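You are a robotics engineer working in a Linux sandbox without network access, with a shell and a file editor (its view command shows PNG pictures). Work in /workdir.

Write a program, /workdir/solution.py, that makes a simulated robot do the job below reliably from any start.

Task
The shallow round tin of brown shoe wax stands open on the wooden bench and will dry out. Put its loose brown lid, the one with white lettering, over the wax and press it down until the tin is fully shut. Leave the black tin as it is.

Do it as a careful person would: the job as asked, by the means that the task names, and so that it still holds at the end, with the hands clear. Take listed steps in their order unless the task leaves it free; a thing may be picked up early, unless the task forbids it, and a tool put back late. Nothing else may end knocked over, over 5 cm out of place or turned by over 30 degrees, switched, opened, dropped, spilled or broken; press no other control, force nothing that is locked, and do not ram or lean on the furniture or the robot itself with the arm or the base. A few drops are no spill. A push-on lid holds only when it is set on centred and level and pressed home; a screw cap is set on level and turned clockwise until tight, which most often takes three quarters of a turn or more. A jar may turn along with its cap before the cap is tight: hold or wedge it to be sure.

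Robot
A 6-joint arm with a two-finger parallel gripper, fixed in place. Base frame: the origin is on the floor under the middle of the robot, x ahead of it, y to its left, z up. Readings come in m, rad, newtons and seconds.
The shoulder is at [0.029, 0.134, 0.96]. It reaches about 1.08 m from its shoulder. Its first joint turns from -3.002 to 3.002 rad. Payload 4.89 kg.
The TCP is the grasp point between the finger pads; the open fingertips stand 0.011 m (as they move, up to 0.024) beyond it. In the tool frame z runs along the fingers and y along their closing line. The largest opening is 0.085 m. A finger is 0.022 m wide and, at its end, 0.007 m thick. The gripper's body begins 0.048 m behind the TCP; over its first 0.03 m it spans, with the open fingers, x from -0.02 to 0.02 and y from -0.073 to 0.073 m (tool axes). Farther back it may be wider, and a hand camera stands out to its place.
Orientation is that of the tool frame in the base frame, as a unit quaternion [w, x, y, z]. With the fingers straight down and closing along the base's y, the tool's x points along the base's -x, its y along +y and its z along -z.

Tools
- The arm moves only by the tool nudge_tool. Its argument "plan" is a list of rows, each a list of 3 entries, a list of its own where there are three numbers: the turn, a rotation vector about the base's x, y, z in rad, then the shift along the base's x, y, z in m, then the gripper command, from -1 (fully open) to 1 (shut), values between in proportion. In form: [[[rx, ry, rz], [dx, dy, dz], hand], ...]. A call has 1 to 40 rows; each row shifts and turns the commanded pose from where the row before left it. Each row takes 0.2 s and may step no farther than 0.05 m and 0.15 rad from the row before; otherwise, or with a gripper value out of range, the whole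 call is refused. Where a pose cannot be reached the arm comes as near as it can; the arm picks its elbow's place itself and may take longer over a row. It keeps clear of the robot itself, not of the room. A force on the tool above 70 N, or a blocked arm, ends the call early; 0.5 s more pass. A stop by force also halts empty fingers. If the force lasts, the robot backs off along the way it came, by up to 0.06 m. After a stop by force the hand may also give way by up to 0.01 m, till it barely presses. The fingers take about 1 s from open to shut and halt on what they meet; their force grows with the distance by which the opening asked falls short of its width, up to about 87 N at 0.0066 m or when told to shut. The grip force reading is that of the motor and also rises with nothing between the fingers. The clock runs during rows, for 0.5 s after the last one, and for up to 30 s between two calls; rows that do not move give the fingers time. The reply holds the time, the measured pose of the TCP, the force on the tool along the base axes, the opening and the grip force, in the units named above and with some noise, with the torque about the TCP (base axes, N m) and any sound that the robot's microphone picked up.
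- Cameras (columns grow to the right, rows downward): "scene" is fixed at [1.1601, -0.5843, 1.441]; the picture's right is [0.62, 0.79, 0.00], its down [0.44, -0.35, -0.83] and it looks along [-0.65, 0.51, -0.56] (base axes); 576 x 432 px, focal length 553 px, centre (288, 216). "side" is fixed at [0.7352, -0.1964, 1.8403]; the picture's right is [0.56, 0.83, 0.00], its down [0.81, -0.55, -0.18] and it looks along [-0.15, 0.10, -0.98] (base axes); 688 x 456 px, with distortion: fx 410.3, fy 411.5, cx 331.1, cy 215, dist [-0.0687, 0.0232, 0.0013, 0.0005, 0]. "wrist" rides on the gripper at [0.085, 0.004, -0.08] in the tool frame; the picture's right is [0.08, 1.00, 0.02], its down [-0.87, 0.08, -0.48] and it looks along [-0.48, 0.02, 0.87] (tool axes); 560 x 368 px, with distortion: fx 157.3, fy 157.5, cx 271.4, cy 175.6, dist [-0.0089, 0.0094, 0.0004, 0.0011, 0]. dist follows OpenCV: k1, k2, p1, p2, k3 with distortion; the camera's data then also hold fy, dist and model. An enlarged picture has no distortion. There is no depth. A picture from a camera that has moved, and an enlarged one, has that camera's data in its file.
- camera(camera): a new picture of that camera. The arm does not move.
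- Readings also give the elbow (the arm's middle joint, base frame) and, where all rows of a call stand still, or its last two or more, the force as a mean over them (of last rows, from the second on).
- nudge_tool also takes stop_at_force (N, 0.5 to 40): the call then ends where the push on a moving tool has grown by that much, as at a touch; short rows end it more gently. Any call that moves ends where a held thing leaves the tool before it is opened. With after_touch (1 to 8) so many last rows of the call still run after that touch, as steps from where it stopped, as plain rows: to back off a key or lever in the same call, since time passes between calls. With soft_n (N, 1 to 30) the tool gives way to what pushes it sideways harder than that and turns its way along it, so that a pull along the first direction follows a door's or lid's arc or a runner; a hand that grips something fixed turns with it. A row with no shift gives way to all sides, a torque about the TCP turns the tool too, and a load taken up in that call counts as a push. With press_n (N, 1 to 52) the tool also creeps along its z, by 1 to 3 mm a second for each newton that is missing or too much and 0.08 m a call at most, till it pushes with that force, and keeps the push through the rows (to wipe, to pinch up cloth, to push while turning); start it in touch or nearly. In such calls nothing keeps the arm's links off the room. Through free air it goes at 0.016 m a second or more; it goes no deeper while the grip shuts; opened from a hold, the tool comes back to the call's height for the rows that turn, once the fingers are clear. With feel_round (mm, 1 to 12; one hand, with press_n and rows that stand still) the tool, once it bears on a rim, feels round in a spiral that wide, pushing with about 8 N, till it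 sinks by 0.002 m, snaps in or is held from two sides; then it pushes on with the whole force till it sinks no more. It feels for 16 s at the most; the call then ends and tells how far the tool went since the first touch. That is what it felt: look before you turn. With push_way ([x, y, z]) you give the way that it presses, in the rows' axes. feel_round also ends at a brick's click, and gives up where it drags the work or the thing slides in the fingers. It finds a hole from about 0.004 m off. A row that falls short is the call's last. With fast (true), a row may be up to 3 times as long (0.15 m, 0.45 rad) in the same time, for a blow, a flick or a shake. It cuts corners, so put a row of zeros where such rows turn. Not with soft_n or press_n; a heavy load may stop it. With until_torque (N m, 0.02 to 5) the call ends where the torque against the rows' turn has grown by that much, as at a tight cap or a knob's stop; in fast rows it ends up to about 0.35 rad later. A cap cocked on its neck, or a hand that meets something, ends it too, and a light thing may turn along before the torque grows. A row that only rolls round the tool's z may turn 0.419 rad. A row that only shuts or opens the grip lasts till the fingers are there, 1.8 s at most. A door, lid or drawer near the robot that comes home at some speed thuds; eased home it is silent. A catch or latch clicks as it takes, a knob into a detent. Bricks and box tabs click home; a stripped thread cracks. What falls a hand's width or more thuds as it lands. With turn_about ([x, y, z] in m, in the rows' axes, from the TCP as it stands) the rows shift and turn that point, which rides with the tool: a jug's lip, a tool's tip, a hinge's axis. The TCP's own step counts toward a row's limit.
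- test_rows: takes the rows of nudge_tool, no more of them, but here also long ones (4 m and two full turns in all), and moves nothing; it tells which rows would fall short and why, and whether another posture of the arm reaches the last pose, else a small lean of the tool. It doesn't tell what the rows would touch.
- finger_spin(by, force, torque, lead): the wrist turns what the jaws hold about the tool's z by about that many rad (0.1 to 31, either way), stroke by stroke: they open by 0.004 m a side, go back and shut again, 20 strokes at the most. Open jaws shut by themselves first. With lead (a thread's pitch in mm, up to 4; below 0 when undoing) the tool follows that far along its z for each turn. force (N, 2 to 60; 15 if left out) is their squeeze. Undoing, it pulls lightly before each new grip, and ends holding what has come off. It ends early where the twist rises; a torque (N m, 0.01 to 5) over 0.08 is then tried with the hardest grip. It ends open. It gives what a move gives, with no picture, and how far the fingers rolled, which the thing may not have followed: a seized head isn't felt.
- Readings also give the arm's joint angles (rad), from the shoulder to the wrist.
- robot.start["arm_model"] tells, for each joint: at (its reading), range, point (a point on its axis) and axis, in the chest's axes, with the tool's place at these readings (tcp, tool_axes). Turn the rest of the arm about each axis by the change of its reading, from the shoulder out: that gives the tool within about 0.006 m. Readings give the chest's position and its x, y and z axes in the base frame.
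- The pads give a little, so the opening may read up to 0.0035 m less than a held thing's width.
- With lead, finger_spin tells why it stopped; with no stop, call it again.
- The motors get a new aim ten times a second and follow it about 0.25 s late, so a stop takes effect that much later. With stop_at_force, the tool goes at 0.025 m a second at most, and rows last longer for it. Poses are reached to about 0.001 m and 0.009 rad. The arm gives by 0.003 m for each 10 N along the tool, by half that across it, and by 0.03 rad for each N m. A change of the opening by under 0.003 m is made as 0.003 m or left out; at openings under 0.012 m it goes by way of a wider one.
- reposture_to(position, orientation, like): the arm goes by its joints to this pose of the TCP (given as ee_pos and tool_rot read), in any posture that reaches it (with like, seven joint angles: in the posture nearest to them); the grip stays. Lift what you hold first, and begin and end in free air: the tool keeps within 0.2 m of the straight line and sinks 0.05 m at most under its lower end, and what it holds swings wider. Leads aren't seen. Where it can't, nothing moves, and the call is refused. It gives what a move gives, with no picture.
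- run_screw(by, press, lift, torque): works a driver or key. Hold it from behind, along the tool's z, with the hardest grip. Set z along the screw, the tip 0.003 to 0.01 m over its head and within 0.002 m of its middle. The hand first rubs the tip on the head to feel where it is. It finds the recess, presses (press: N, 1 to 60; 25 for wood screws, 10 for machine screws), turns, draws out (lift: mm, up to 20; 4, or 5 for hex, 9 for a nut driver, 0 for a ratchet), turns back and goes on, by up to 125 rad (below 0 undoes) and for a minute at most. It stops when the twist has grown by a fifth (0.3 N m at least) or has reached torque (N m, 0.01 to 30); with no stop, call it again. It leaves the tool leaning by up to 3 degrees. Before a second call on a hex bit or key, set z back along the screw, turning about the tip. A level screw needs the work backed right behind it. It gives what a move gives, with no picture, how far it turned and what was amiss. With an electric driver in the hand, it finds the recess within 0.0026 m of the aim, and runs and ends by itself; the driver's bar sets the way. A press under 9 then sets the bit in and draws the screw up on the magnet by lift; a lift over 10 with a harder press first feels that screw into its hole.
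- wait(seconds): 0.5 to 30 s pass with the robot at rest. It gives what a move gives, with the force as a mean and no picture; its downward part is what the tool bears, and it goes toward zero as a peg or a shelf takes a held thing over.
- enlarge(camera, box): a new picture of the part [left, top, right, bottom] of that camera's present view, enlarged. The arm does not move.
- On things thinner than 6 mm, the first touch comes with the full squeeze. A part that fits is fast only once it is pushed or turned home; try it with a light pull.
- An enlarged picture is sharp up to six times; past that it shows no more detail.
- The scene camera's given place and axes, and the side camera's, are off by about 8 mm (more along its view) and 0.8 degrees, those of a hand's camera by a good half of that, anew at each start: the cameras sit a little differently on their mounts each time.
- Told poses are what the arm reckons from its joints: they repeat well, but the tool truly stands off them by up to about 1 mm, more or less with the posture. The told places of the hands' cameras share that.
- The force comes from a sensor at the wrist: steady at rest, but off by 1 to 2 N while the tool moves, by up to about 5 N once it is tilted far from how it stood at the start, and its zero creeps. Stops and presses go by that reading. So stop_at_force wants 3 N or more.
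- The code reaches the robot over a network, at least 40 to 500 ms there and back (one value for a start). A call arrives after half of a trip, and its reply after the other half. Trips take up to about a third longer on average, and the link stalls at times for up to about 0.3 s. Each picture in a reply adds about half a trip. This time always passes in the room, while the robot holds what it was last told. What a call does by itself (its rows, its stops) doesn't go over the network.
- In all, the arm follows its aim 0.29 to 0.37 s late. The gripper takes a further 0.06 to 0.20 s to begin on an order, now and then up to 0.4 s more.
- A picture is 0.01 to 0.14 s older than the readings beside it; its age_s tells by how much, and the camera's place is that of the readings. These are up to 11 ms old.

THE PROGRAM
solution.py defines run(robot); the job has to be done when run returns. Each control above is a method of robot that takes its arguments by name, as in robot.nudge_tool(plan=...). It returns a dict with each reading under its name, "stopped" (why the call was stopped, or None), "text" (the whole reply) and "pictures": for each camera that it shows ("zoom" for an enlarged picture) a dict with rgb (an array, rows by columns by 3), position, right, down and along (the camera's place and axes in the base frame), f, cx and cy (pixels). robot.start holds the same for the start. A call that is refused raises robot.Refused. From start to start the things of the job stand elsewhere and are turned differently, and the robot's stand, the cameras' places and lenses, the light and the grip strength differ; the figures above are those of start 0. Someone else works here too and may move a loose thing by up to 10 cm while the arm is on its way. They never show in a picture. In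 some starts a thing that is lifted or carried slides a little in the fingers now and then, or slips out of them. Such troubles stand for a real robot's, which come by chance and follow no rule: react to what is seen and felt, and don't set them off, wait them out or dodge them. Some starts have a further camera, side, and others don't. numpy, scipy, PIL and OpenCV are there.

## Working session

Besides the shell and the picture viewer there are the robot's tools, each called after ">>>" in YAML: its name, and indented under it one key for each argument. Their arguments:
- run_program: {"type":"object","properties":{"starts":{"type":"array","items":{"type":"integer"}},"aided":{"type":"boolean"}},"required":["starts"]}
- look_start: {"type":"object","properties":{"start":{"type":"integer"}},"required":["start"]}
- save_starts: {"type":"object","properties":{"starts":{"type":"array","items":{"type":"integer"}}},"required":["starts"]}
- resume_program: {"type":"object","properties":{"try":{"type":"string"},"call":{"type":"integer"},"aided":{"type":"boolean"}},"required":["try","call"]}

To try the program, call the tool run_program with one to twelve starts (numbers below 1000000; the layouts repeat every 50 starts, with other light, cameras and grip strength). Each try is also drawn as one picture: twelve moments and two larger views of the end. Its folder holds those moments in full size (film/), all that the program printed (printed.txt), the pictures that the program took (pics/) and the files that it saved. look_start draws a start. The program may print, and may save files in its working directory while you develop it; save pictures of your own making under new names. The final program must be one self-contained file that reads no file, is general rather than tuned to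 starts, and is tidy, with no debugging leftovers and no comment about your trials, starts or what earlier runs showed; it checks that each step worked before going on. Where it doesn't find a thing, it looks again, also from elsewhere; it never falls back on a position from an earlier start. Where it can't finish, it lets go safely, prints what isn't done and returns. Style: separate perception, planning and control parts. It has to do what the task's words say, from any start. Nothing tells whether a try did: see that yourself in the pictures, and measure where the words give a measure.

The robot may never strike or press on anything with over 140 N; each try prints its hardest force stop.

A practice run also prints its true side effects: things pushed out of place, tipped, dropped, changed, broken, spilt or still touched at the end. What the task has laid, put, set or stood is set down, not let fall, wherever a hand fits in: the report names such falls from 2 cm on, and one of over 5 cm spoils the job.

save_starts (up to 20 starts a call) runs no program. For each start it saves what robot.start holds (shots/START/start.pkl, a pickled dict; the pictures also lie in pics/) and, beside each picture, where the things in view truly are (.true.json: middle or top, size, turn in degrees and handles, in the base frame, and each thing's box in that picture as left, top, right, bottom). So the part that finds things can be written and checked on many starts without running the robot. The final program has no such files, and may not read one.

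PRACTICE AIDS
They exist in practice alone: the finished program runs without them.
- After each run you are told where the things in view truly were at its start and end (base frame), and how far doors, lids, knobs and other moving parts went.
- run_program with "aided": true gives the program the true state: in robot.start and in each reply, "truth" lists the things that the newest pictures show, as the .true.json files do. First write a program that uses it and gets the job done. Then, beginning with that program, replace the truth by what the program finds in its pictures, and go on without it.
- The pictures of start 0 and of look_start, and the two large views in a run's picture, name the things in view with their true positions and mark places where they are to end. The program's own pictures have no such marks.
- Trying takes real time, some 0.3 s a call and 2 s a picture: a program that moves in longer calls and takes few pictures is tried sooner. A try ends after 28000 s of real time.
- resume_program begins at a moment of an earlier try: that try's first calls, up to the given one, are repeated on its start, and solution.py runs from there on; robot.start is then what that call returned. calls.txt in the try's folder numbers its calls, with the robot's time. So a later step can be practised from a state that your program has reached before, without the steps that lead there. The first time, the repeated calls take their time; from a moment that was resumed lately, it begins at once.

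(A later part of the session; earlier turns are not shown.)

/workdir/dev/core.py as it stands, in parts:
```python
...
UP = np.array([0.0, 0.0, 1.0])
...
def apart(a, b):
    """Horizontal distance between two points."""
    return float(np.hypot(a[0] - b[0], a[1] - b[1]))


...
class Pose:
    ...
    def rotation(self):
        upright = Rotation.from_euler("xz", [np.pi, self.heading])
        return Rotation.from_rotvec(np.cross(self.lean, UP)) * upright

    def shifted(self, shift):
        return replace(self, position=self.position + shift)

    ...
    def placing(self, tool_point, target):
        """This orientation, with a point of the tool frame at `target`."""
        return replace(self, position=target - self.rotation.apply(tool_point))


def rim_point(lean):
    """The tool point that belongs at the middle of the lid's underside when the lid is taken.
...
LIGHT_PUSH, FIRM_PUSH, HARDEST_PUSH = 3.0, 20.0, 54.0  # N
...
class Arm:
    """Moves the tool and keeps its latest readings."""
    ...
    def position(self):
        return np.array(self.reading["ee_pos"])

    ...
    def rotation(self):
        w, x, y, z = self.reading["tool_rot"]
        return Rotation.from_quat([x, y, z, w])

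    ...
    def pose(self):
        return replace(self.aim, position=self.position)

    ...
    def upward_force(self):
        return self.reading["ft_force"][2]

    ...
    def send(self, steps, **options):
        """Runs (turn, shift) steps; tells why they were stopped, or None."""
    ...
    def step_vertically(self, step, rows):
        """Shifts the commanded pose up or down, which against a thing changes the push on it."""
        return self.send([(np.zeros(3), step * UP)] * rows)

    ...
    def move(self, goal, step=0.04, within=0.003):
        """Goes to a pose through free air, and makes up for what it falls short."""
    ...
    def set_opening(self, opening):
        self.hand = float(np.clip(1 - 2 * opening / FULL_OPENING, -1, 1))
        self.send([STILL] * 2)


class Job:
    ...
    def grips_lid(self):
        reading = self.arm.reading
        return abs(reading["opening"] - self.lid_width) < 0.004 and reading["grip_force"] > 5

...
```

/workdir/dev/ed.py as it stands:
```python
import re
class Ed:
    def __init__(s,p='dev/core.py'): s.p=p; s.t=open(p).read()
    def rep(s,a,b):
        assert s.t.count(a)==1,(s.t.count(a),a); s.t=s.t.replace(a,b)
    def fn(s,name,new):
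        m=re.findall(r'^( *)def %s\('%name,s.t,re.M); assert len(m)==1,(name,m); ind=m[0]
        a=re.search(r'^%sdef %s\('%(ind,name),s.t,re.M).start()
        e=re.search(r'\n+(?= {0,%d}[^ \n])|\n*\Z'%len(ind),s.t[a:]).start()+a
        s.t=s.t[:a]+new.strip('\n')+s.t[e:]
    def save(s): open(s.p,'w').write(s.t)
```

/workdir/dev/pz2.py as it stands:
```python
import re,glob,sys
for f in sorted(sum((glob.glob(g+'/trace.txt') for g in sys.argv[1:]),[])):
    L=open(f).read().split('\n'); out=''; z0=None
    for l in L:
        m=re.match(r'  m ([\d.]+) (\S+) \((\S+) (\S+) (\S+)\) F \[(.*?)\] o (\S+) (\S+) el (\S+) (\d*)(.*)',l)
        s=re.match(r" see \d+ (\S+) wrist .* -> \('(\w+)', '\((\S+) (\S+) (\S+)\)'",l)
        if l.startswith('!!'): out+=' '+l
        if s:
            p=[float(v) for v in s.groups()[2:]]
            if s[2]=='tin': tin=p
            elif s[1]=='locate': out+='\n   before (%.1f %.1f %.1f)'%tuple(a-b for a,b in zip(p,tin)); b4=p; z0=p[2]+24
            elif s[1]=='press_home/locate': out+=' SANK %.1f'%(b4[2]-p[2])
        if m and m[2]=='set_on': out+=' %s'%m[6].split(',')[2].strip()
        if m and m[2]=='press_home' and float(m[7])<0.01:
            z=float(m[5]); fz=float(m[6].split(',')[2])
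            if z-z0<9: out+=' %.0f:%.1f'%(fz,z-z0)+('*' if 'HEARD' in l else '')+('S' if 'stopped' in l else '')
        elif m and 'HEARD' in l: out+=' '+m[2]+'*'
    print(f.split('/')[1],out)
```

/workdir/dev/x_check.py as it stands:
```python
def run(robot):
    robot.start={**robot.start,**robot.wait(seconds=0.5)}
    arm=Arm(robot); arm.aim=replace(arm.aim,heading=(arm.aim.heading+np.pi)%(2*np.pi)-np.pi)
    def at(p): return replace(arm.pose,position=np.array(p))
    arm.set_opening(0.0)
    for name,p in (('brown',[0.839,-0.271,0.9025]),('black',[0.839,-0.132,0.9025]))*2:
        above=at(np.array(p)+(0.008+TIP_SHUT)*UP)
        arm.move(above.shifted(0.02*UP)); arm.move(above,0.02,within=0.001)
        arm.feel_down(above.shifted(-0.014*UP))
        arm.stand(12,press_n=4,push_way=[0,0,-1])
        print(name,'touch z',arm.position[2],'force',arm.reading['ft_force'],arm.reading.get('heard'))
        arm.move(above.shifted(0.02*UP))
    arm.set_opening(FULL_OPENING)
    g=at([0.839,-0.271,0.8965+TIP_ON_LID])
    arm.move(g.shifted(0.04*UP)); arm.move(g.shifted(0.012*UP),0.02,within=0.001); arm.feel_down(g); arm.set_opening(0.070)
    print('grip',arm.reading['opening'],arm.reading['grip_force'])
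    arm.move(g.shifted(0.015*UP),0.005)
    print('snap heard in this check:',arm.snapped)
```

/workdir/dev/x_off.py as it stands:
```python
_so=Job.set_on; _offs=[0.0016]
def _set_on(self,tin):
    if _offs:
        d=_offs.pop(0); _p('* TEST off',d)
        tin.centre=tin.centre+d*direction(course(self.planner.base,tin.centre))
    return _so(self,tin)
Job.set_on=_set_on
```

>>> run_program:
  starts: [49,36,227,14,1,212,224,48]
  aided: true

```text
start 49: the program ran to its end; ended at 121 s after 116 calls; force stops 0; side effects: none; picture: runs/042_start49/film.png
truly, at the start (base frame, m): shoe wax tin middle [0.91, -0.494, 0.879], turned 41.0 degrees
truly, at the end (base frame, m): shoe wax tin middle [0.855, -0.54, 0.879], turned 41.0 degrees; wax tin lid middle [0.855, -0.54, 0.891], turned -104.0 degrees; flannel middle [1.119, -0.638, 0.874], its own corners [[1.024, -0.53, 0.874], [1.011, -0.727, 0.874], [1.209, -0.741, 0.875], [1.222, -0.545, 0.874]], 100% lying open; checked napkin middle [1.151, -0.304, 0.871], its own corners [[1.011, -0.186, 0.871], [1.033, -0.445, 0.871], [1.292, -0.423, 0.871], [1.27, -0.164, 0.871]], 100% lying open; scrubbing brush middle [1.043, -0.868, 0.891], turned -109.0 degrees; wax tin lid middle [0.854, -0.094, 0.891], turned -88.0 degrees; shoe wax tin middle [0.854, -0.094, 0.879], turned -88.0 degrees
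The brown tin is shut.

start 36: the program ran to its end; ended at 91 s after 75 calls; force stops 0; side effects: none; picture: runs/042_start36/film.png
truly, at the start (base frame, m): shoe wax tin middle [0.781, -0.495, 0.891], turned 26.0 degrees
truly, at the end (base frame, m): shoe wax tin middle [0.78, -0.494, 0.891], turned 26.0 degrees; wax tin lid middle [0.782, -0.496, 0.903], turned -74.0 degrees; wax tin lid middle [0.869, -0.306, 0.903], turned -95.0 degrees; shoe wax tin middle [0.869, -0.306, 0.891], turned -95.0 degrees; checked napkin middle [1.146, -0.461, 0.883], its own corners [[1.021, -0.327, 0.883], [1.012, -0.586, 0.883], [1.272, -0.595, 0.883], [1.281, -0.335, 0.883]], 100% lying open; flannel middle [1.076, -0.788, 0.886], its own corners [[0.993, -0.67, 0.886], [0.957, -0.864, 0.886], [1.152, -0.901, 0.887], [1.188, -0.708, 0.886]], 100% lying open
The brown tin is shut.

start 227: the program ran to its end; ended at 139 s after 122 calls; force stops 0; side effects: none; picture: runs/042_start227/film.png
truly, at the start (base frame, m): shoe wax tin middle [0.787, -0.041, 0.886], turned -108.0 degrees; wax tin lid middle [0.835, -0.202, 0.882], turned -77.0 degrees; wax tin lid middle [0.855, 0.128, 0.898], turned -84.0 degrees; shoe wax tin middle [0.855, 0.128, 0.886], turned -84.0 degrees
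truly, at the end (base frame, m): shoe wax tin middle [0.787, -0.041, 0.886], turned -108.0 degrees; wax tin lid middle [0.787, -0.041, 0.898], turned -42.0 degrees; wax tin lid middle [0.855, 0.128, 0.898], turned -84.0 degrees; shoe wax tin middle [0.855, 0.128, 0.886], turned -84.0 degrees; tea towel middle [1.113, 0.162, 0.879], its own corners [[0.969, 0.338, 0.884], [1.007, -0.013, 0.882], [1.237, -0.007, 0.882], [1.2, 0.346, 0.879]], 100% lying open; checked napkin middle [1.18, -0.199, 0.878], its own corners [[1.031, -0.091, 0.878], [1.071, -0.347, 0.879], [1.328, -0.308, 0.878], [1.288, -0.051, 0.878]], 100% lying open
The brown tin is shut.

start 14: the program ran to its end; ended at 115 s after 73 calls; force stops 0; side effects: none; picture: runs/042_start14/film.png
truly, at the start (base frame, m): shoe wax tin middle [0.95, -0.358, 0.892], turned -165.0 degrees
truly, at the end (base frame, m): shoe wax tin middle [0.952, -0.359, 0.892], turned -165.0 degrees; wax tin lid middle [0.952, -0.359, 0.904], turned -76.0 degrees; checked napkin middle [1.167, -0.384, 0.885], its own corners [[1.037, -0.254, 0.885], [1.038, -0.514, 0.885], [1.298, -0.514, 0.885], [1.297, -0.254, 0.885]], 100% lying open; wax tin lid middle [0.895, -0.03, 0.904], turned -93.0 degrees; shoe wax tin middle [0.895, -0.03, 0.892], turned -93.0 degrees; flannel middle [1.108, -0.714, 0.887], its own corners [[1.022, -0.599, 0.887], [0.993, -0.793, 0.887], [1.189, -0.824, 0.888], [1.218, -0.629, 0.887]], 100% lying open; tea towel middle [1.156, -0.016, 0.885], its own corners [[1.04, 0.179, 0.89], [1.025, -0.174, 0.888], [1.253, -0.202, 0.888], [1.27, 0.152, 0.885]], 100% lying open
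The brown tin is shut.

start 1: the program ran to its end; ended at 88 s after 74 calls; force stops 0; side effects: none; picture: runs/042_start1/film.png
truly, at the start (base frame, m): shoe wax tin middle [0.79, -0.389, 0.887], turned -44.0 degrees
truly, at the end (base frame, m): shoe wax tin middle [0.791, -0.389, 0.887], turned -45.0 degrees; wax tin lid middle [0.791, -0.389, 0.899], turned -66.0 degrees; wax tin lid middle [0.854, -0.264, 0.899], turned -92.0 degrees; shoe wax tin middle [0.854, -0.264, 0.887], turned -92.0 degrees; checked napkin middle [1.142, -0.35, 0.879], its own corners [[1.009, -0.223, 0.879], [1.015, -0.483, 0.879], [1.275, -0.477, 0.879], [1.269, -0.217, 0.879]], 100% lying open; flannel middle [1.089, -0.681, 0.882], its own corners [[1.001, -0.568, 0.882], [0.976, -0.763, 0.882], [1.172, -0.79, 0.883], [1.197, -0.594, 0.882]], 100% lying open
The brown tin is shut.

start 212: the program ran to its end; ended at 78 s after 65 calls; force stops 0; side effects: none; picture: runs/042_start212/film.png
truly, at the start (base frame, m): shoe wax tin middle [0.804, -0.24, 0.888], turned -5.0 degrees
truly, at the end (base frame, m): shoe wax tin middle [0.806, -0.24, 0.888], turned -5.0 degrees; wax tin lid middle [0.806, -0.24, 0.9], turned -55.0 degrees; wax tin lid middle [0.9, -0.045, 0.9], turned -95.0 degrees; shoe wax tin middle [0.9, -0.045, 0.888], turned -95.0 degrees; checked napkin middle [1.16, -0.4, 0.88], its own corners [[1.034, -0.265, 0.88], [1.025, -0.525, 0.88], [1.285, -0.534, 0.88], [1.294, -0.275, 0.88]], 100% lying open; tea towel middle [1.162, -0.032, 0.881], its own corners [[1.054, 0.168, 0.886], [1.025, -0.185, 0.884], [1.252, -0.222, 0.884], [1.282, 0.132, 0.881]], 100% lying open
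The brown tin is shut.

start 224: the program ran to its end; ended at 64 s after 61 calls; force stops 1, the hardest at 70 N; side effects: none; picture: runs/042_start224/film.png
truly, at the start (base frame, m): shoe wax tin middle [0.86, -0.244, 0.894], turned 66.0 degrees
truly, at the end (base frame, m): shoe wax tin middle [0.862, -0.245, 0.894], turned 66.0 degrees; wax tin lid middle [0.862, -0.245, 0.906], turned -90.0 degrees; wax tin lid middle [0.836, -0.036, 0.906], turned -91.0 degrees; shoe wax tin middle [0.836, -0.036, 0.894], turned -91.0 degrees; checked napkin middle [1.123, -0.372, 0.886], its own corners [[0.988, -0.247, 0.886], [0.999, -0.507, 0.886], [1.259, -0.496, 0.886], [1.247, -0.236, 0.886]], 100% lying open; tea towel middle [1.096, -0.005, 0.887], its own corners [[0.973, 0.186, 0.891], [0.972, -0.168, 0.889], [1.201, -0.187, 0.889], [1.203, 0.168, 0.886]], 100% lying open
The brown tin is shut.

start 48: the program ran to its end; ended at 155 s after 125 calls; force stops 0; side effects: none; picture: runs/042_start48/film.png
truly, at the start (base frame, m): shoe wax tin middle [0.708, -0.514, 0.88], turned -60.0 degrees
truly, at the end (base frame, m): shoe wax tin middle [0.707, -0.513, 0.88], turned -60.0 degrees; wax tin lid middle [0.707, -0.513, 0.892], turned -32.0 degrees; wax tin lid middle [0.801, -0.338, 0.892], turned -96.0 degrees; shoe wax tin middle [0.801, -0.338, 0.88], turned -96.0 degrees
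The brown tin is shut.
```

```bash
cd /workdir && cp dev/core.py solution.py; python3 dev/pz2.py 'runs/042*'; grep -c "carry_to_tin wrist" runs/042*/trace.txt
```

```text
042_start1  -0.9 0.3 0.1 0.3 2.4 4.5 0.5
   before (1.0 -0.9 9.7) -0:7.9 -1:5.2 -1:1.7 2:0.0 6:-0.1 11:-0.1 16:-0.2 22:-0.2 27:-0.3 32:-0.4 37:-0.4 42:-1.4* 14:-1.3 -1:6.6 SANK 1.1
042_start14  0.6 1.0 1.2 0.7 2.3 4.8 1.7
   before (1.2 -0.8 9.9) 1:6.6 1:3.3 4:2.0 6:1.9 11:1.9 15:1.8 19:1.7 24:1.6 26:-0.1 29:-0.1 34:-0.2 37:-0.2 42:-0.3 46:-0.3 50:-0.4 54:-0.4 33:-0.2 11:0.7* SANK 1.0
042_start212  -0.3 0.6 -0.1 0.6 3.0 5.2 1.1
   before (2.4 0.5 9.9) 1:7.5 1:4.5 1:1.4 4:0.8 10:0.7 15:0.7 21:0.6 26:0.5 32:0.5 34:-0.6* 6:-0.5 SANK 1.0
042_start224  -0.1 0.2 0.0 1.1 2.0 4.3 1.3
   before (1.8 -1.7 10.4) 0:7.4 0:5.0 1:2.3 2:-0.5 7:-0.7 11:-1.1 2:-1.5*S SANK 1.1
042_start227  -0.1 0.2 0.0 0.2 2.2 4.7 0.6
   before (2.6 0.6 10.0) 0:7.7 0:4.7 0:1.8 3:-0.2 8:-0.3 14:-0.4 20:-0.4 25:-0.5 28:-1.9 33:-1.8 39:-1.9 44:-1.9 50:-2.0 55:-2.0 25:-1.9 0:1.0 !! SETBACK press_home the lid did not snap on 0.0 -0.1 0.1 -0.1 2.1 4.5 0.8
   before (0.7 0.3 10.1) 0:8.7 0:5.8 -0:2.4 1:-0.2 6:-0.3 12:-0.3 18:-0.7 24:-0.8 30:-0.8 35:-1.0 39:-2.0* 8:-1.8 SANK 1.4
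042_start36  -1.9 -1.2 -0.9 -1.3 0.0 2.8 -0.3
   before (1.4 -1.0 9.9) -0:7.8 0:5.2 -0:2.3 1:-1.0 5:-1.1 10:-1.1 16:-1.2 21:-1.2 25:-1.3 30:-1.4 33:-2.4 36:-2.4 42:-2.4 47:-2.4 52:-2.5 57:-2.5 31:-2.4 4:-2.4 SANK 1.4
042_start48  0.1 0.4 0.2 0.3 1.2 2.7 4.6 1.3
   before (1.3 -1.0 9.4) 1:7.5 1:4.9 1:2.2 2:-0.6 6:-0.7 11:-0.9 14:-2.5 18:-2.6 23:-2.7 29:-2.7 34:-2.8 39:-2.7 44:-2.8 49:-2.8 54:-2.9 59:-3.0 32:-2.8 6:-2.3 !! SETBACK press_home the lid did not snap on 0.3 0.7 0.6 0.9 1.7 2.9 5.2 1.4
   before (-0.5 -0.2 9.6) 1:8.0 0:5.2 0:2.0 1:-0.8 6:-0.9 11:-1.1 15:-2.0* 20:-2.1 25:-2.1 0:-0.3 SANK 1.2
042_start49  -1.0 -0.5 -0.8 -1.1 0.4 1.7 3.1 1.7
   before (4.5 -2.6 9.9) !! SETBACK  the lid does not lie centred and level on the tin -0.7 -0.9 -1.1 1.0 2.0 2.8 0.2
   before (0.2 0.2 10.0) -1:6.9 -1:4.1 -0:1.2 4:1.1 8:1.0 13:1.0 17:0.9 21:0.8 26:0.8 30:0.7 34:0.7 38:0.5 42:0.5 45:-0.4* 23:-0.2 -0:0.0 SANK 1.5
runs/042_start1/trace.txt:1
runs/042_start14/trace.txt:1
runs/042_start212/trace.txt:1
runs/042_start224/trace.txt:1
runs/042_start227/trace.txt:3
runs/042_start36/trace.txt:1
runs/042_start48/trace.txt:3
runs/042_start49/trace.txt:6
```

```bash
cd /workdir && echo 36; tail -28 runs/042_start36/trace.txt | cut -c1-170; echo 224; tail -18 runs/042_start224/trace.txt | cut -c1-190; echo 14; tail -24 runs/042_start14/trace.txt | cut -c1-170; echo 49; sed -n '14,85p' runs/042_start49/trace.txt | cut -c1-170
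```

```text
36
  m 53.6 set_on/release (783.2 -496.2 920.3) F [-0.7, -0.2, -1.1] o 0.0852 0.0 el 0.976   
  m 54.8 locate (783.3 -496.0 950.7) F [-0.5, -0.4, -2.2] o 0.0852 0.0 el 0.935   
  m 57.3 locate (768.3 -490.4 990.6) F [-0.4, -0.1, -0.8] o 0.0852 0.2 el 0.429   
 see 51 locate wrist (782.0 -496.3 909.9) -> ('lid', '(782.0 -495.8 910.0)', 0.0, 'tool', '(14.5 -0.2 80.7)')
  m 60.1 press_home (768.3 -490.5 990.4) F [-0.3, -0.3, -0.7] o 0.0 60.9 el 0.429   
  m 61.6 press_home (782.2 -496.0 941.8) F [-0.5, 0.3, -0.2] o 0.0 61.2 el 0.426   
  m 63.0 press_home (781.9 -496.2 939.2) F [-1.0, -0.5, 0.1] o 0.0 61.2 el 0.436   
  m 64.3 press_home (782.1 -496.1 936.3) F [-1.3, 0.1, -0.5] o 0.0 61.1 el 0.443   
  m 65.7 press_home (782.0 -496.0 933.0) F [-0.7, 0.0, 0.6] o 0.0 67.9 el 0.454   
  m 67.0 press_home (782.0 -496.1 932.9) F [-0.6, 0.1, 5.3] o 0.0 68.2 el 0.459   
  m 68.4 press_home (782.0 -496.1 932.9) F [-0.8, 0.6, 10.4] o 0.0 67.9 el 0.463   
  m 69.7 press_home (782.1 -496.2 932.8) F [-0.9, 0.5, 15.7] o 0.0 67.7 el 0.464   
  m 71.1 press_home (782.2 -496.4 932.8) F [-1.0, 0.9, 20.6] o 0.0 67.2 el 0.466   
  m 72.4 press_home (782.2 -496.3 932.7) F [-0.5, -0.4, 25.0] o 0.0 67.8 el 0.475   
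  m 73.8 press_home (782.4 -496.4 932.6) F [-0.4, -0.4, 30.0] o 0.0 68.1 el 0.476   
  m 75.1 press_home (782.3 -495.8 931.6) F [-1.7, 0.5, 33.1] o 0.0 67.7 el 0.482   
  m 76.5 press_home (782.5 -496.1 931.6) F [-1.9, 2.0, 36.3] o 0.0 67.5 el 0.476   
  m 77.8 press_home (782.5 -496.1 931.6) F [-0.4, 0.0, 41.6] o 0.0 68.1 el 0.483   
  m 79.2 press_home (782.5 -496.1 931.6) F [-0.4, 0.3, 46.6] o 0.0 67.4 el 0.485   
  m 80.5 press_home (782.6 -496.1 931.5) F [-0.7, 0.4, 52.0] o 0.0 67.6 el 0.487   
  m 81.9 press_home (782.6 -496.1 931.5) F [-0.6, 0.7, 56.6] o 0.0 67.6 el 0.489   
  m 83.0 press_home (782.7 -496.3 931.6) F [-0.5, -0.4, 31.4] o 0.0 67.7 el 0.476   
  m 84.4 press_home (782.0 -495.8 931.6) F [-0.6, 0.3, 4.1] o 0.0 67.9 el 0.464   
  m 85.5 press_home (781.6 -496.0 944.7) F [-1.0, 0.1, -0.5] o 0.0 60.6 el 0.419   HEARD snap
  m 86.7 press_home (781.7 -496.2 952.5) F [-0.3, -0.7, -0.3] o 0.0 61.0 el 0.407   
  m 89.0 press_home (781.7 -496.2 952.6) F [0.0, -0.6, -0.3] o 0.0852 0.0 el 0.407   
  m 90.4 press_home/locate (769.1 -489.5 990.0) F [-0.3, -0.3, -0.8] o 0.0852 0.1 el 0.41   
 see 75 press_home/locate wrist (782.0 -495.8 910.0) -> ('lid', '(782.3 -496.0 908.6)', 0.0, 'tool', '(15.0 0.8 81.4)')
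224
 see 44 set_on/held_lid wrist (862.9 -245.9 911.1) -> ('lid', '(862.9 -246.0 911.7)', 0.0, 'tool', '(0.7 -0.0 6.7)')
  m 44.7 set_on/release (862.3 -245.9 918.3) F [0.1, -0.1, 0.2] o 0.0852 0.0 el 0.773   
  m 45.8 locate (861.6 -245.5 952.7) F [0.0, 0.1, 0.1] o 0.0852 0.0 el 0.723   
  m 47.0 locate (847.9 -244.3 991.7) F [0.4, -0.2, -0.1] o 0.0852 0.0 el 0.724   
 see 48 locate wrist (862.9 -246.0 911.7) -> ('lid', '(862.4 -246.5 911.2)', 0.0, 'tool', '(14.5 0.8 80.6)')
  m 49.4 press_home (848.0 -244.3 991.6) F [0.4, 0.0, -0.2] o 0.0 36.2 el 0.724   
  m 50.9 press_home (862.2 -246.2 942.6) F [0.0, 0.1, 0.5] o 0.0 36.5 el 0.74   
  m 52.1 press_home (861.9 -246.3 940.2) F [0.4, -0.3, 0.4] o 0.0 37.0 el 0.745   
  m 53.4 press_home (862.1 -246.4 937.5) F [0.1, -0.3, 0.6] o 0.0 36.3 el 0.75   
  m 54.7 press_home (862.4 -246.3 934.7) F [0.3, -0.7, 1.8] o 0.0 40.8 el 0.756   
  m 55.9 press_home (862.5 -246.4 934.5) F [0.1, 0.0, 7.4] o 0.0 40.9 el 0.757   
  m 57.2 press_home (862.5 -246.6 934.1) F [-0.5, 0.0, 10.7] o 0.0 41.0 el 0.759   
  m 57.9 press_home (862.3 -246.4 933.7) F [-0.8, -0.5, 1.8] o 0.0 40.6 el 0.754  stopped in row 1: the force on the tool passed its limit at  HEARD snap
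  m 59.0 press_home (862.3 -246.2 949.0) F [-0.5, -0.6, -0.2] o 0.0 36.3 el 0.728   
  m 60.0 press_home (862.2 -247.3 953.6) F [0.6, 0.0, -0.4] o 0.0 36.4 el 0.717   
  m 62.3 press_home (862.2 -247.3 953.5) F [0.4, -0.2, -0.2] o 0.0852 0.0 el 0.716   
  m 63.5 press_home/locate (847.7 -244.9 991.2) F [0.2, -0.1, -0.3] o 0.0852 0.0 el 0.726   
 see 61 press_home/locate wrist (862.4 -246.5 911.2) -> ('lid', '(861.9 -246.0 910.1)', 0.0, 'tool', '(14.1 -0.4 81.1)')
14
  m 76.8 press_home (953.4 -357.9 942.7) F [-0.3, 0.4, 0.3] o 0.0 31.1 el 0.442   
  m 78.5 press_home (953.7 -357.9 939.5) F [-0.2, 0.5, 0.7] o 0.0 31.5 el 0.449   
  m 80.2 press_home (953.3 -357.9 936.2) F [-0.3, 0.7, 1.1] o 0.0 31.5 el 0.457   
  m 81.9 press_home (953.2 -357.9 934.9) F [-0.3, 0.5, 3.9] o 0.0 38.3 el 0.464   
  m 83.6 press_home (953.2 -357.9 934.8) F [-0.5, 0.8, 6.5] o 0.0 37.8 el 0.468   
  m 85.2 press_home (953.3 -358.1 934.8) F [-0.7, 0.9, 10.8] o 0.0 37.9 el 0.471   
  m 87.0 press_home (953.5 -358.3 934.7) F [-0.6, 1.1, 15.2] o 0.0 38.0 el 0.473   
  m 88.7 press_home (953.5 -358.2 934.6) F [-0.1, -0.5, 19.3] o 0.0 38.0 el 0.482   
  m 90.4 press_home (953.6 -358.2 934.5) F [-0.7, 1.1, 23.6] o 0.0 38.1 el 0.483   
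  m 92.0 press_home (954.1 -358.5 932.8) F [-0.3, 1.6, 26.0] o 0.0 37.7 el 0.487   
  m 93.8 press_home (954.1 -358.5 932.8) F [-0.2, 0.2, 29.2] o 0.0 38.0 el 0.494   
  m 95.5 press_home (954.1 -358.3 932.7) F [-0.1, 0.8, 33.5] o 0.0 37.6 el 0.499   
  m 97.1 press_home (954.0 -358.3 932.7) F [-0.3, 0.9, 37.4] o 0.0 37.8 el 0.504   
  m 98.8 press_home (954.1 -358.4 932.6) F [-0.4, 1.0, 41.8] o 0.0 37.6 el 0.508   
  m 100.5 press_home (953.9 -358.4 932.6) F [1.2, 1.2, 45.7] o 0.0 38.3 el 0.52   
  m 102.2 press_home (954.0 -358.4 932.5) F [-1.5, 1.7, 50.1] o 0.0 38.5 el 0.518   
  m 103.8 press_home (953.9 -358.5 932.5) F [0.7, 1.4, 54.4] o 0.0 37.7 el 0.529   
  m 105.3 press_home (954.0 -358.6 932.7) F [2.0, 0.4, 33.3] o 0.0 37.7 el 0.506   
  m 106.9 press_home (953.4 -358.0 933.6) F [-1.6, 2.4, 10.7] o 0.0 38.0 el 0.473   HEARD snap
  m 108.4 press_home (953.5 -358.2 942.3) F [0.4, 1.0, 0.6] o 0.0 31.4 el 0.443   
  m 109.8 press_home (953.2 -358.0 953.1) F [-0.1, 0.5, 0.1] o 0.0 31.4 el 0.415   
  m 112.5 press_home (953.2 -358.0 953.0) F [-0.1, 0.8, 0.0] o 0.0851 0.1 el 0.415   
  m 114.3 press_home/locate (917.4 -351.6 982.0) F [0.6, 0.7, 0.2] o 0.0851 0.1 el 0.499   
 see 73 press_home/locate wrist (952.0 -358.0 908.9) -> ('lid', '(952.5 -358.0 907.9)', 0.0, 'tool', '(15.0 -0.1 80.9)')
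49
  m 24.0 look/locate (800.7 -419.0 959.7) F [0.1, 0.3, -0.2] o 0.0851 0.1 el 0.616   
 see 21 look/locate wrist (815.3 -423.9 880.0) -> ('lid', '(814.9 -423.9 879.8)', 0.0, 'tool', '(15.1 -0.2 79.8)')
 see 23 look wrist (822.7 -423.0 888.0) -> ('lid', '(814.9 -423.9 879.8)', 0.0, 'tool', '(15.1 -0.2 79.9)')
  m 26.5 look/locate (875.0 -484.9 955.9) F [0.1, 0.5, -0.2] o 0.0851 0.2 el 0.447   
 see 25 look/locate wrist (911.7 -497.1 884.4) -> ('tin', '(909.8 -494.0 887.2)', 0.0, 'tool', '(13.8 -2.4 76.2)')
  m 28.4 look/locate (801.1 -418.9 960.2) F [0.0, -0.2, -0.3] o 0.0851 0.1 el 0.62   
 see 27 look/locate wrist (814.9 -423.9 879.8) -> ('lid', '(815.3 -424.2 879.9)', 0.0, 'tool', '(14.8 0.3 80.4)')
* GRASP lean 25.0 spin 0.00
  m 30.8 pick_up (815.9 -424.7 920.4) F [-0.5, 0.0, -1.4] o 0.0851 0.0 el 1.18   
 see 29 pick_up wrist (815.3 -424.2 879.9) -> ('lid', '(814.9 -423.9 879.4)', 0.0, 'tool', '(-18.3 -0.2 36.7)')
  m 32.5 pick_up (815.5 -423.9 899.9) F [-0.9, -0.6, -1.1] o 0.0851 0.0 el 1.206   
  m 34.7 pick_up/grasp_by_touch (815.6 -423.9 885.6) F [-0.4, -0.2, -0.1] o 0.0851 0.1 el 1.215  stopped in row 8: the force on the tool changed by as much a 
  m 35.8 pick_up/grasp_by_touch (815.8 -424.0 889.0) F [0.0, -0.1, -1.1] o 0.0851 0.1 el 1.213   
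  m 37.4 pick_up (815.7 -424.0 889.5) F [0.4, -0.2, 0.5] o 0.0767 33.4 el 1.215   
  m 38.9 pick_up (815.6 -424.1 919.7) F [0.2, -0.9, -1.0] o 0.0767 33.6 el 1.19   
 see 35 pick_up/held_lid wrist (814.8 -424.0 909.6) -> ('lid', '(815.1 -424.0 910.2)', 0.0, 'tool', '(-4.5 0.1 8.4)')
  m 40.4 carry_to_tin (826.8 -431.7 918.9) F [-0.6, -0.8, -1.5] o 0.0767 32.6 el 1.126   
 see 37 carry_to_tin wrist (909.8 -494.0 888.0) -> None
 see 39 carry_to_tin wrist (850.8 -535.7 888.0) -> ('tin', '(850.4 -537.2 887.5)', 0.0, 'tool', '(37.6 92.3 52.4)')
 see 40 carry_to_tin wrist (816.8 -429.7 888.0) -> ('lid', '(826.4 -431.4 909.3)', 0.0, 'tool', '(-4.4 -0.2 8.5)')
 see 41 carry_to_tin/held_lid wrist (826.2 -431.7 909.4) -> ('lid', '(826.4 -431.4 909.3)', 0.0, 'tool', '(-4.4 -0.2 8.5)')
  m 43.2 carry_to_tin (819.2 -437.1 919.7) F [0.0, -0.4, -1.5] o 0.0767 32.8 el 1.152   
 see 43 carry_to_tin wrist (850.4 -537.2 888.0) -> ('tin', '(850.2 -537.4 887.6)', 0.0, 'tool', '(47.3 80.9 57.2)')
 see 44 carry_to_tin/held_lid wrist (818.9 -436.8 910.1) -> ('lid', '(818.8 -437.0 910.2)', 0.0, 'tool', '(-4.4 0.0 8.5)')
* TEST off 0.0016
  m 45.7 set_on (851.6 -538.2 918.8) F [-0.8, -0.4, -1.0] o 0.0767 33.0 el 0.702   
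 see 46 set_on/held_lid wrist (851.2 -538.1 909.3) -> ('lid', '(851.5 -538.2 909.3)', 0.0, 'tool', '(-4.1 0.1 8.6)')
  m 47.2 set_on (851.9 -538.1 909.4) F [-0.4, -0.9, -0.5] o 0.0767 33.4 el 0.71   
  m 48.1 set_on (851.8 -538.1 908.1) F [-0.9, -0.6, -0.8] o 0.0767 33.2 el 0.71   
  m 49.1 set_on (851.9 -538.2 907.2) F [-0.2, -0.6, -1.1] o 0.0767 33.4 el 0.712   
  m 50.0 set_on (851.9 -538.1 906.9) F [-0.2, -0.7, 0.4] o 0.0767 33.2 el 0.714   
  m 51.0 set_on (851.8 -538.1 906.9) F [0.1, -1.0, 1.7] o 0.0767 33.0 el 0.714   
  m 51.9 set_on (851.8 -538.1 906.9) F [0.1, -0.9, 3.1] o 0.0767 33.0 el 0.716   
  m 53.1 set_on (851.7 -538.0 906.9) F [-0.2, -1.0, 1.7] o 0.0767 33.0 el 0.716   
 see 54 set_on/held_lid wrist (851.6 -538.0 897.4) -> ('lid', '(851.4 -537.7 897.2)', 0.0, 'tool', '(-4.5 -0.1 8.7)')
  m 55.0 set_on/release (851.7 -537.8 905.9) F [-0.2, -0.4, -0.7] o 0.0851 0.1 el 0.717   
  m 56.1 locate (852.1 -538.3 939.0) F [-1.1, -0.3, -0.9] o 0.0851 0.1 el 0.67   
  m 57.6 locate (821.7 -525.5 971.4) F [0.4, -0.6, -1.1] o 0.0851 0.0 el 0.419   
 see 58 locate wrist (851.4 -537.7 897.2) -> ('lid', '(854.7 -540.0 897.5)', 0.0, 'tool', '(19.2 0.8 79.9)')
!! SETBACK  the lid does not lie centred and level on the tin
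  m 59.1 let_go/release (821.9 -525.4 971.3) F [0.2, -0.8, -1.1] o 0.0851 0.0 el 0.417   
  m 60.2 let_go (821.9 -525.4 971.3) F [0.2, -0.3, -1.0] o 0.0851 0.0 el 0.417   
  m 61.4 look/locate (825.1 -527.5 972.3) F [-0.5, -0.4, -0.5] o 0.0851 0.0 el 0.37   
 see 62 look/locate wrist (854.7 -540.0 897.5) -> ('lid', '(855.0 -539.5 897.5)', 0.0, 'tool', '(15.2 -0.7 80.1)')
  m 63.3 look/locate (865.4 -440.8 973.9) F [0.1, -0.5, 0.0] o 0.0851 0.1 el 0.375   
 see 64 look/locate wrist (855.0 -539.5 897.5) -> ('lid', '(854.9 -540.0 897.1)', 0.0, 'tool', '(15.3 95.5 80.6)')
 see 66 look wrist (851.4 -544.8 888.0) -> ('lid', '(854.8 -540.1 897.3)', 0.0, 'tool', '(15.3 95.6 80.4)')
 see 67 look wrist (847.4 -82.8 888.0) -> None
* GRASP lean 20.0 spin 0.00
  m 66.1 pick_up (855.8 -541.1 937.2) F [-0.1, 0.2, -1.3] o 0.0851 0.1 el 0.466   
 see 69 pick_up wrist (854.9 -540.0 897.1) -> ('lid', '(854.8 -539.5 897.1)', 0.0, 'tool', '(-15.2 -1.3 37.1)')
  m 67.6 pick_up (856.6 -539.4 916.9) F [0.0, 0.1, -0.9] o 0.0851 0.0 el 0.506   
  m 69.4 pick_up (855.9 -540.2 907.6) F [-0.2, -0.3, -0.5] o 0.0851 0.0 el 0.531   
  m 71.6 pick_up (855.7 -540.2 908.0) F [0.4, -0.7, 2.2] o 0.0764 40.9 el 0.531   
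  m 72.7 pick_up (856.3 -539.8 919.4) F [-0.4, -0.4, -1.9] o 0.0764 26.1 el 0.489   
 see 74 pick_up/held_lid wrist (855.3 -539.0 908.5) -> ('lid', '(855.3 -539.2 908.9)', 0.0, 'tool', '(-4.6 -0.1 9.5)')
  m 75.0 carry_to_tin (820.7 -438.6 919.1) F [-0.2, -0.4, -1.4] o 0.0764 40.4 el 1.056   
 see 76 carry_to_tin wrist (851.6 -538.2 888.0) -> ('tin', '(854.6 -539.7 887.5)', 0.0, 'tool', '(55.6 79.9 53.9)')
 see 77 carry_to_tin/held_lid wrist (819.8 -438.0 908.6) -> ('lid', '(819.6 -438.2 908.2)', 0.0, 'tool', '(-4.9 0.1 9.9)')
  m 76.8 carry_to_tin (823.6 -440.7 919.3) F [-0.5, -0.1, -1.2] o 0.0764 40.4 el 1.031   
 see 79 carry_to_tin wrist (854.6 -539.7 888.0) -> ('tin', '(854.5 -539.7 887.6)', 0.0, 'tool', '(51.6 79.6 52.7)')
 see 80 carry_to_tin/held_lid wrist (822.5 -440.4 908.4) -> ('lid', '(822.6 -440.3 908.5)', 0.0, 'tool', '(-4.7 -0.0 9.8)')
  m 79.2 set_on (855.7 -539.8 919.9) F [0.5, -0.2, -0.7] o 0.0759 39.4 el 0.506   
 see 82 set_on/held_lid wrist (854.7 -539.4 909.1) -> ('lid', '(855.0 -539.7 907.5)', 0.0, 'tool', '(-4.9 0.2 11.5)')
  m 80.7 set_on (855.5 -539.7 912.4) F [0.5, -0.2, -0.9] o 0.0759 40.2 el 0.522   
  m 81.7 set_on (855.5 -539.4 911.9) F [0.8, -0.5, -1.1] o 0.0759 39.5 el 0.525   
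  m 82.6 set_on (855.5 -539.5 911.7) F [0.5, -0.5, 1.0] o 0.0759 40.1 el 0.529   
  m 83.5 set_on (855.6 -539.5 911.6) F [0.4, -0.5, 2.0] o 0.0759 39.7 el 0.531   
  m 84.5 set_on (856.0 -539.9 910.9) F [0.5, -0.4, 2.8] o 0.0759 39.4 el 0.532   
  m 85.6 set_on (855.3 -540.2 911.0) F [0.2, -0.7, 0.2] o 0.0759 39.7 el 0.525   
 see 89 set_on/held_lid wrist (854.6 -540.1 898.6) -> ('lid', '(854.5 -540.0 897.9)', 0.0, 'tool', '(-5.2 0.1 12.0)')
  m 87.3 set_on/release (855.2 -539.8 910.4) F [0.0, -0.1, -0.8] o 0.0848 0.0 el 0.527   
```

```bash
cd /workdir && cat > dev/x_pull.py <<'EOF'

def run(robot):
    robot.start={**robot.start,**robot.wait(seconds=0.5)}
    def truth():
        t=robot.camera(camera='wrist')['truth']; return [x for x in (t['things'] if isinstance(t,dict) else t) if 'tin' in x['name'].split()]
    arm=Arm(robot); arm.aim=replace(arm.aim,heading=(arm.aim.heading+np.pi)%(2*np.pi)-np.pi,lean=arm.rotation.apply(UP)*[1,1,0])
    lid=min((np.array(x['centre']) for x in truth() if 'lid' in x['name']),key=lambda p:apart(p,arm.position))
    g=arm.pose.placing(rim_point(np.linalg.norm(arm.aim.lean)),lid-0.002*UP)
    w=lambda n:print(n,[robot.wait(seconds=1.5)['ft_force'] for _ in range(3)])
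    arm.move(g.shifted(0.03*UP)); arm.move(g.shifted(0.012*UP),0.02,within=0.001); w('empty'); arm.move(g,0.004,within=0.001); arm.set_opening(0.070)
    print('grip',arm.reading['opening'],arm.reading['grip_force'])
    arm.move(g.shifted(0.012*UP),0.005); w('lifted')
    print('snap heard in this check:',arm.snapped)
EOF
cat dev/core.py dev/x_pull.py > solution.py
```

```text
(no output)
```

>>> resume_program:
  try: "042_start36"
  call: 75
  aided: true

```text
start 36: the program ran to its end; ended at 113 s after 13 calls; force stops 0; side effects: wax brown lid is still touched; picture: runs/043_start36/film.png
truly, at the start (base frame, m): shoe wax tin middle [0.781, -0.495, 0.891], turned 26.0 degrees
truly, at the end (base frame, m): shoe wax tin middle [0.78, -0.494, 0.902], turned 26.0 degrees; wax tin lid middle [0.782, -0.495, 0.914], turned -74.0 degrees; wax tin lid middle [0.869, -0.306, 0.903], turned -95.0 degrees; shoe wax tin middle [0.869, -0.306, 0.891], turned -95.0 degrees; checked napkin middle [1.146, -0.461, 0.883], its own corners [[1.021, -0.327, 0.883], [1.012, -0.586, 0.883], [1.272, -0.595, 0.883], [1.281, -0.335, 0.883]], 100% lying open; flannel middle [1.076, -0.788, 0.886], its own corners [[0.993, -0.67, 0.886], [0.957, -0.864, 0.886], [1.152, -0.901, 0.887], [1.188, -0.708, 0.886]], 100% lying open
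empty [[-0.1, 0.3, -0.4], [-0.1, 0.3, -0.7], [-0.5, 0.3, -0.6]]
grip 0.0768 60.1
lifted [[-0.4, 0.3, -0.4], [-0.2, 0.4, -0.8], [-0.3, 0.2, -0.7]]
snap heard in this check: False
```

>>> resume_program:
  try: "042_start14"
  call: 73
  aided: true

```text
start 14: the program ran to its end; ended at 143 s after 14 calls; force stops 0; side effects: wax brown lid is still touched; picture: runs/044_start14/film.png
truly, at the start (base frame, m): shoe wax tin middle [0.95, -0.358, 0.892], turned -165.0 degrees
truly, at the end (base frame, m): shoe wax tin middle [0.953, -0.36, 0.903], turned -165.0 degrees; wax tin lid middle [0.953, -0.36, 0.916], turned -76.0 degrees; checked napkin middle [1.167, -0.384, 0.885], its own corners [[1.037, -0.254, 0.885], [1.038, -0.514, 0.885], [1.298, -0.514, 0.885], [1.297, -0.254, 0.885]], 100% lying open; wax tin lid middle [0.895, -0.03, 0.904], turned -93.0 degrees; shoe wax tin middle [0.895, -0.03, 0.892], turned -93.0 degrees; flannel middle [1.108, -0.714, 0.887], its own corners [[1.022, -0.599, 0.887], [0.993, -0.793, 0.887], [1.189, -0.824, 0.888], [1.218, -0.629, 0.887]], 100% lying open; tea towel middle [1.156, -0.016, 0.885], its own corners [[1.04, 0.179, 0.89], [1.025, -0.174, 0.888], [1.253, -0.202, 0.888], [1.27, 0.152, 0.885]], 100% lying open
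empty [[0.1, 0.6, 0.5], [-0.1, 0.5, 0.0], [0.3, 0.8, 0.1]]
grip 0.0763 27.4
lifted [[0.2, 1.0, -1.1], [0.3, 0.9, -0.8], [0.2, 0.5, -1.0]]
snap heard in this check: False
```

>>> resume_program:
  try: "042_start224"
  call: 61
  aided: true

```text
start 224: the program ran to its end; ended at 84 s after 13 calls; force stops 1, the hardest at 70 N; side effects: wax brown lid is still touched; picture: runs/045_start224/film.png
truly, at the start (base frame, m): shoe wax tin middle [0.86, -0.244, 0.894], turned 66.0 degrees
truly, at the end (base frame, m): shoe wax tin middle [0.862, -0.244, 0.904], turned 66.0 degrees; wax tin lid middle [0.862, -0.244, 0.916], turned -90.0 degrees; wax tin lid middle [0.836, -0.036, 0.906], turned -91.0 degrees; shoe wax tin middle [0.836, -0.036, 0.894], turned -91.0 degrees; checked napkin middle [1.123, -0.372, 0.886], its own corners [[0.988, -0.247, 0.886], [0.999, -0.507, 0.886], [1.259, -0.496, 0.886], [1.247, -0.236, 0.886]], 100% lying open; tea towel middle [1.096, -0.005, 0.887], its own corners [[0.973, 0.186, 0.891], [0.972, -0.168, 0.889], [1.201, -0.187, 0.889], [1.203, 0.168, 0.886]], 100% lying open
empty [[-0.3, -0.1, 0.9], [-0.4, -0.1, 0.8], [-0.5, -0.1, 0.8]]
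grip 0.0764 29.6
lifted [[-0.3, -0.3, -1.2], [-0.6, 0.1, -1.1], [-0.2, -0.2, -1.1]]
snap heard in this check: False
```

```bash
cd /workdir && python3 - <<'EOF'
import sys; sys.path.insert(0,'dev')
from ed import Ed
e=Ed()
e.fn('bear_down','''
    def bear_down(self, lowest, force, rows):
        """Builds up a push down toward a point, no more than firm after a snap; tells whether it met anything.

        The push never slackens on the way, since a lid that snaps under a fading push catches short of home.
        Each step also steers back the sideways stray of the loaded arm, which would drag the lid off centre.
        """
        unloaded = self.force
        for _ in range(22):
            stray = (self.position - lowest - SIDEWAYS_GIVE * (self.force - unloaded)) * [1, 1, 0]
            if self.step(-0.001 * UP - 0.5 * stray / rows, rows) or self.position[2] < lowest[2]:
                break
            if (self.force - unloaded)[2] > (min(force, FIRM_PUSH) if self.snapped else force):
                break
        return self.position[2] >= lowest[2]
''')
e.fn('step_vertically','''
    def step(self, shift, rows):
        """Shifts the commanded pose by so much in each row, which against a thing changes the push on it."""
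        return self.send([(np.zeros(3), shift)] * rows)
''')
e.rep('''    def upward_force(self):
        return self.reading["ft_force"][2]
''','''    def force(self):
        return np.array(self.reading["ft_force"])
''')
e.rep('self.step_vertically(0.008, rows=2)','self.step(0.008 * UP, rows=2)')
e.rep('arm.step_vertically(0.001, rows=2)','arm.step(0.001 * UP, rows=2)')
e.rep('arm.bear_down(pose.position[2] - 0.009,','arm.bear_down(pose.position - 0.009 * UP,')
e.rep('arm.bear_down(above.position[2] - 0.014,','arm.bear_down(above.position - 0.014 * UP,')
e.rep('''TURN_TOLERANCE = 0.05  # rad
''','''TURN_TOLERANCE = 0.05  # rad
SIDEWAYS_GIVE = 0.00015  # m of the arm for each N
''')
e.save()
EOF
grep -n "step_vertically\|upward_force" dev/core.py; cat dev/core.py dev/wrap.py dev/x_off.py > solution.py
```

```text
(no output)
```

>>> run_program:
  starts: [49,36,227,14,1,212,224,48]
  aided: true

```text
start 49: the program ran to its end; ended at 83 s after 72 calls; force stops 0; side effects: none; picture: runs/046_start49/film.png
truly, at the start (base frame, m): shoe wax tin middle [0.91, -0.494, 0.879], turned 41.0 degrees
truly, at the end (base frame, m): shoe wax tin middle [0.912, -0.496, 0.879], turned 39.0 degrees; wax tin lid middle [0.912, -0.496, 0.891], turned -91.0 degrees; flannel middle [1.119, -0.638, 0.874], its own corners [[1.024, -0.53, 0.874], [1.011, -0.727, 0.874], [1.209, -0.741, 0.875], [1.222, -0.545, 0.874]], 100% lying open; checked napkin middle [1.151, -0.304, 0.871], its own corners [[1.011, -0.186, 0.871], [1.033, -0.445, 0.871], [1.292, -0.423, 0.871], [1.27, -0.164, 0.871]], 100% lying open; wax tin lid middle [0.854, -0.094, 0.891], turned -88.0 degrees; shoe wax tin middle [0.854, -0.094, 0.879], turned -88.0 degrees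; scrubbing brush middle [1.043, -0.868, 0.891], turned -109.0 degrees
The brown tin is shut.

start 36: the program ran to its end; ended at 86 s after 70 calls; force stops 0; side effects: none; picture: runs/046_start36/film.png
truly, at the start (base frame, m): shoe wax tin middle [0.781, -0.495, 0.891], turned 26.0 degrees
truly, at the end (base frame, m): shoe wax tin middle [0.783, -0.495, 0.891], turned 26.0 degrees; wax tin lid middle [0.783, -0.495, 0.903], turned -74.0 degrees; wax tin lid middle [0.869, -0.306, 0.903], turned -95.0 degrees; shoe wax tin middle [0.869, -0.306, 0.891], turned -95.0 degrees; checked napkin middle [1.146, -0.461, 0.883], its own corners [[1.021, -0.327, 0.883], [1.012, -0.586, 0.883], [1.272, -0.595, 0.883], [1.281, -0.335, 0.883]], 100% lying open; flannel middle [1.076, -0.788, 0.886], its own corners [[0.993, -0.67, 0.886], [0.957, -0.864, 0.886], [1.152, -0.901, 0.887], [1.188, -0.708, 0.886]], 100% lying open
The brown tin is shut.

start 227: the program ran to its end; ended at 83 s after 72 calls; force stops 0; side effects: none; picture: runs/046_start227/film.png
truly, at the start (base frame, m): shoe wax tin middle [0.787, -0.041, 0.886], turned -108.0 degrees; wax tin lid middle [0.835, -0.202, 0.882], turned -77.0 degrees; wax tin lid middle [0.855, 0.128, 0.898], turned -84.0 degrees; shoe wax tin middle [0.855, 0.128, 0.886], turned -84.0 degrees
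truly, at the end (base frame, m): shoe wax tin middle [0.785, -0.042, 0.886], turned -108.0 degrees; wax tin lid middle [0.786, -0.039, 0.898], turned -58.0 degrees; wax tin lid middle [0.855, 0.128, 0.898], turned -84.0 degrees; shoe wax tin middle [0.855, 0.128, 0.886], turned -84.0 degrees; tea towel middle [1.113, 0.162, 0.879], its own corners [[0.969, 0.338, 0.884], [1.007, -0.013, 0.882], [1.237, -0.007, 0.882], [1.2, 0.346, 0.879]], 100% lying open; checked napkin middle [1.18, -0.199, 0.878], its own corners [[1.031, -0.091, 0.878], [1.071, -0.347, 0.879], [1.328, -0.308, 0.878], [1.288, -0.051, 0.878]], 100% lying open
The brown tin is shut.

start 14: the program ran to its end; ended at 106 s after 67 calls; force stops 0; side effects: none; picture: runs/046_start14/film.png
truly, at the start (base frame, m): shoe wax tin middle [0.95, -0.358, 0.892], turned -165.0 degrees
truly, at the end (base frame, m): shoe wax tin middle [0.952, -0.358, 0.892], turned -165.0 degrees; wax tin lid middle [0.952, -0.358, 0.904], turned -75.0 degrees; checked napkin middle [1.167, -0.384, 0.885], its own corners [[1.037, -0.254, 0.885], [1.038, -0.514, 0.885], [1.298, -0.514, 0.885], [1.297, -0.254, 0.885]], 100% lying open; wax tin lid middle [0.895, -0.03, 0.904], turned -93.0 degrees; shoe wax tin middle [0.895, -0.03, 0.892], turned -93.0 degrees; flannel middle [1.108, -0.714, 0.887], its own corners [[1.022, -0.599, 0.887], [0.993, -0.793, 0.887], [1.189, -0.824, 0.888], [1.218, -0.629, 0.887]], 100% lying open; tea towel middle [1.156, -0.016, 0.885], its own corners [[1.04, 0.179, 0.89], [1.025, -0.174, 0.888], [1.253, -0.202, 0.888], [1.27, 0.152, 0.885]], 100% lying open
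The brown tin is shut.

start 1: the program ran to its end; ended at 95 s after 82 calls; force stops 0; side effects: none; picture: runs/046_start1/film.png
truly, at the start (base frame, m): shoe wax tin middle [0.79, -0.389, 0.887], turned -44.0 degrees
truly, at the end (base frame, m): shoe wax tin middle [0.79, -0.388, 0.887], turned -43.0 degrees; wax tin lid middle [0.79, -0.388, 0.899], turned -66.0 degrees; wax tin lid middle [0.854, -0.264, 0.899], turned -92.0 degrees; shoe wax tin middle [0.854, -0.264, 0.887], turned -92.0 degrees; checked napkin middle [1.142, -0.35, 0.879], its own corners [[1.009, -0.223, 0.879], [1.015, -0.483, 0.879], [1.275, -0.477, 0.879], [1.269, -0.217, 0.879]], 100% lying open; flannel middle [1.089, -0.681, 0.882], its own corners [[1.001, -0.568, 0.882], [0.976, -0.763, 0.882], [1.172, -0.79, 0.883], [1.197, -0.594, 0.882]], 100% lying open
The brown tin is shut.

start 212: the program ran to its end; ended at 115 s after 101 calls; force stops 0; side effects: none; picture: runs/046_start212/film.png
truly, at the start (base frame, m): shoe wax tin middle [0.804, -0.24, 0.888], turned -5.0 degrees
truly, at the end (base frame, m): shoe wax tin middle [0.794, -0.243, 0.888], turned -7.0 degrees; wax tin lid middle [0.794, -0.243, 0.9], turned -18.0 degrees; wax tin lid middle [0.9, -0.045, 0.9], turned -95.0 degrees; shoe wax tin middle [0.9, -0.045, 0.888], turned -95.0 degrees; checked napkin middle [1.16, -0.4, 0.88], its own corners [[1.034, -0.265, 0.88], [1.025, -0.525, 0.88], [1.285, -0.534, 0.88], [1.294, -0.275, 0.88]], 100% lying open; tea towel middle [1.162, -0.032, 0.881], its own corners [[1.054, 0.168, 0.886], [1.025, -0.185, 0.884], [1.252, -0.222, 0.884], [1.282, 0.132, 0.881]], 100% lying open
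The brown tin is shut.

start 224: the program ran to its end; ended at 64 s after 61 calls; force stops 0; side effects: none; picture: runs/046_start224/film.png
truly, at the start (base frame, m): shoe wax tin middle [0.86, -0.244, 0.894], turned 66.0 degrees
truly, at the end (base frame, m): shoe wax tin middle [0.861, -0.243, 0.894], turned 66.0 degrees; wax tin lid middle [0.861, -0.243, 0.906], turned -90.0 degrees; wax tin lid middle [0.836, -0.036, 0.906], turned -91.0 degrees; shoe wax tin middle [0.836, -0.036, 0.894], turned -91.0 degrees; checked napkin middle [1.123, -0.372, 0.886], its own corners [[0.988, -0.247, 0.886], [0.999, -0.507, 0.886], [1.259, -0.496, 0.886], [1.247, -0.236, 0.886]], 100% lying open; tea towel middle [1.096, -0.005, 0.887], its own corners [[0.973, 0.186, 0.891], [0.972, -0.168, 0.889], [1.201, -0.187, 0.889], [1.203, 0.168, 0.886]], 100% lying open
The brown tin is shut.

start 48: the program ran to its end; ended at 81 s after 64 calls; force stops 0; side effects: none; picture: runs/046_start48/film.png
truly, at the start (base frame, m): shoe wax tin middle [0.708, -0.514, 0.88], turned -60.0 degrees
truly, at the end (base frame, m): shoe wax tin middle [0.709, -0.515, 0.88], turned -60.0 degrees; wax tin lid middle [0.709, -0.515, 0.892], turned -64.0 degrees; wax tin lid middle [0.801, -0.338, 0.892], turned -96.0 degrees; shoe wax tin middle [0.801, -0.338, 0.88], turned -96.0 degrees
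The brown tin is shut.
```

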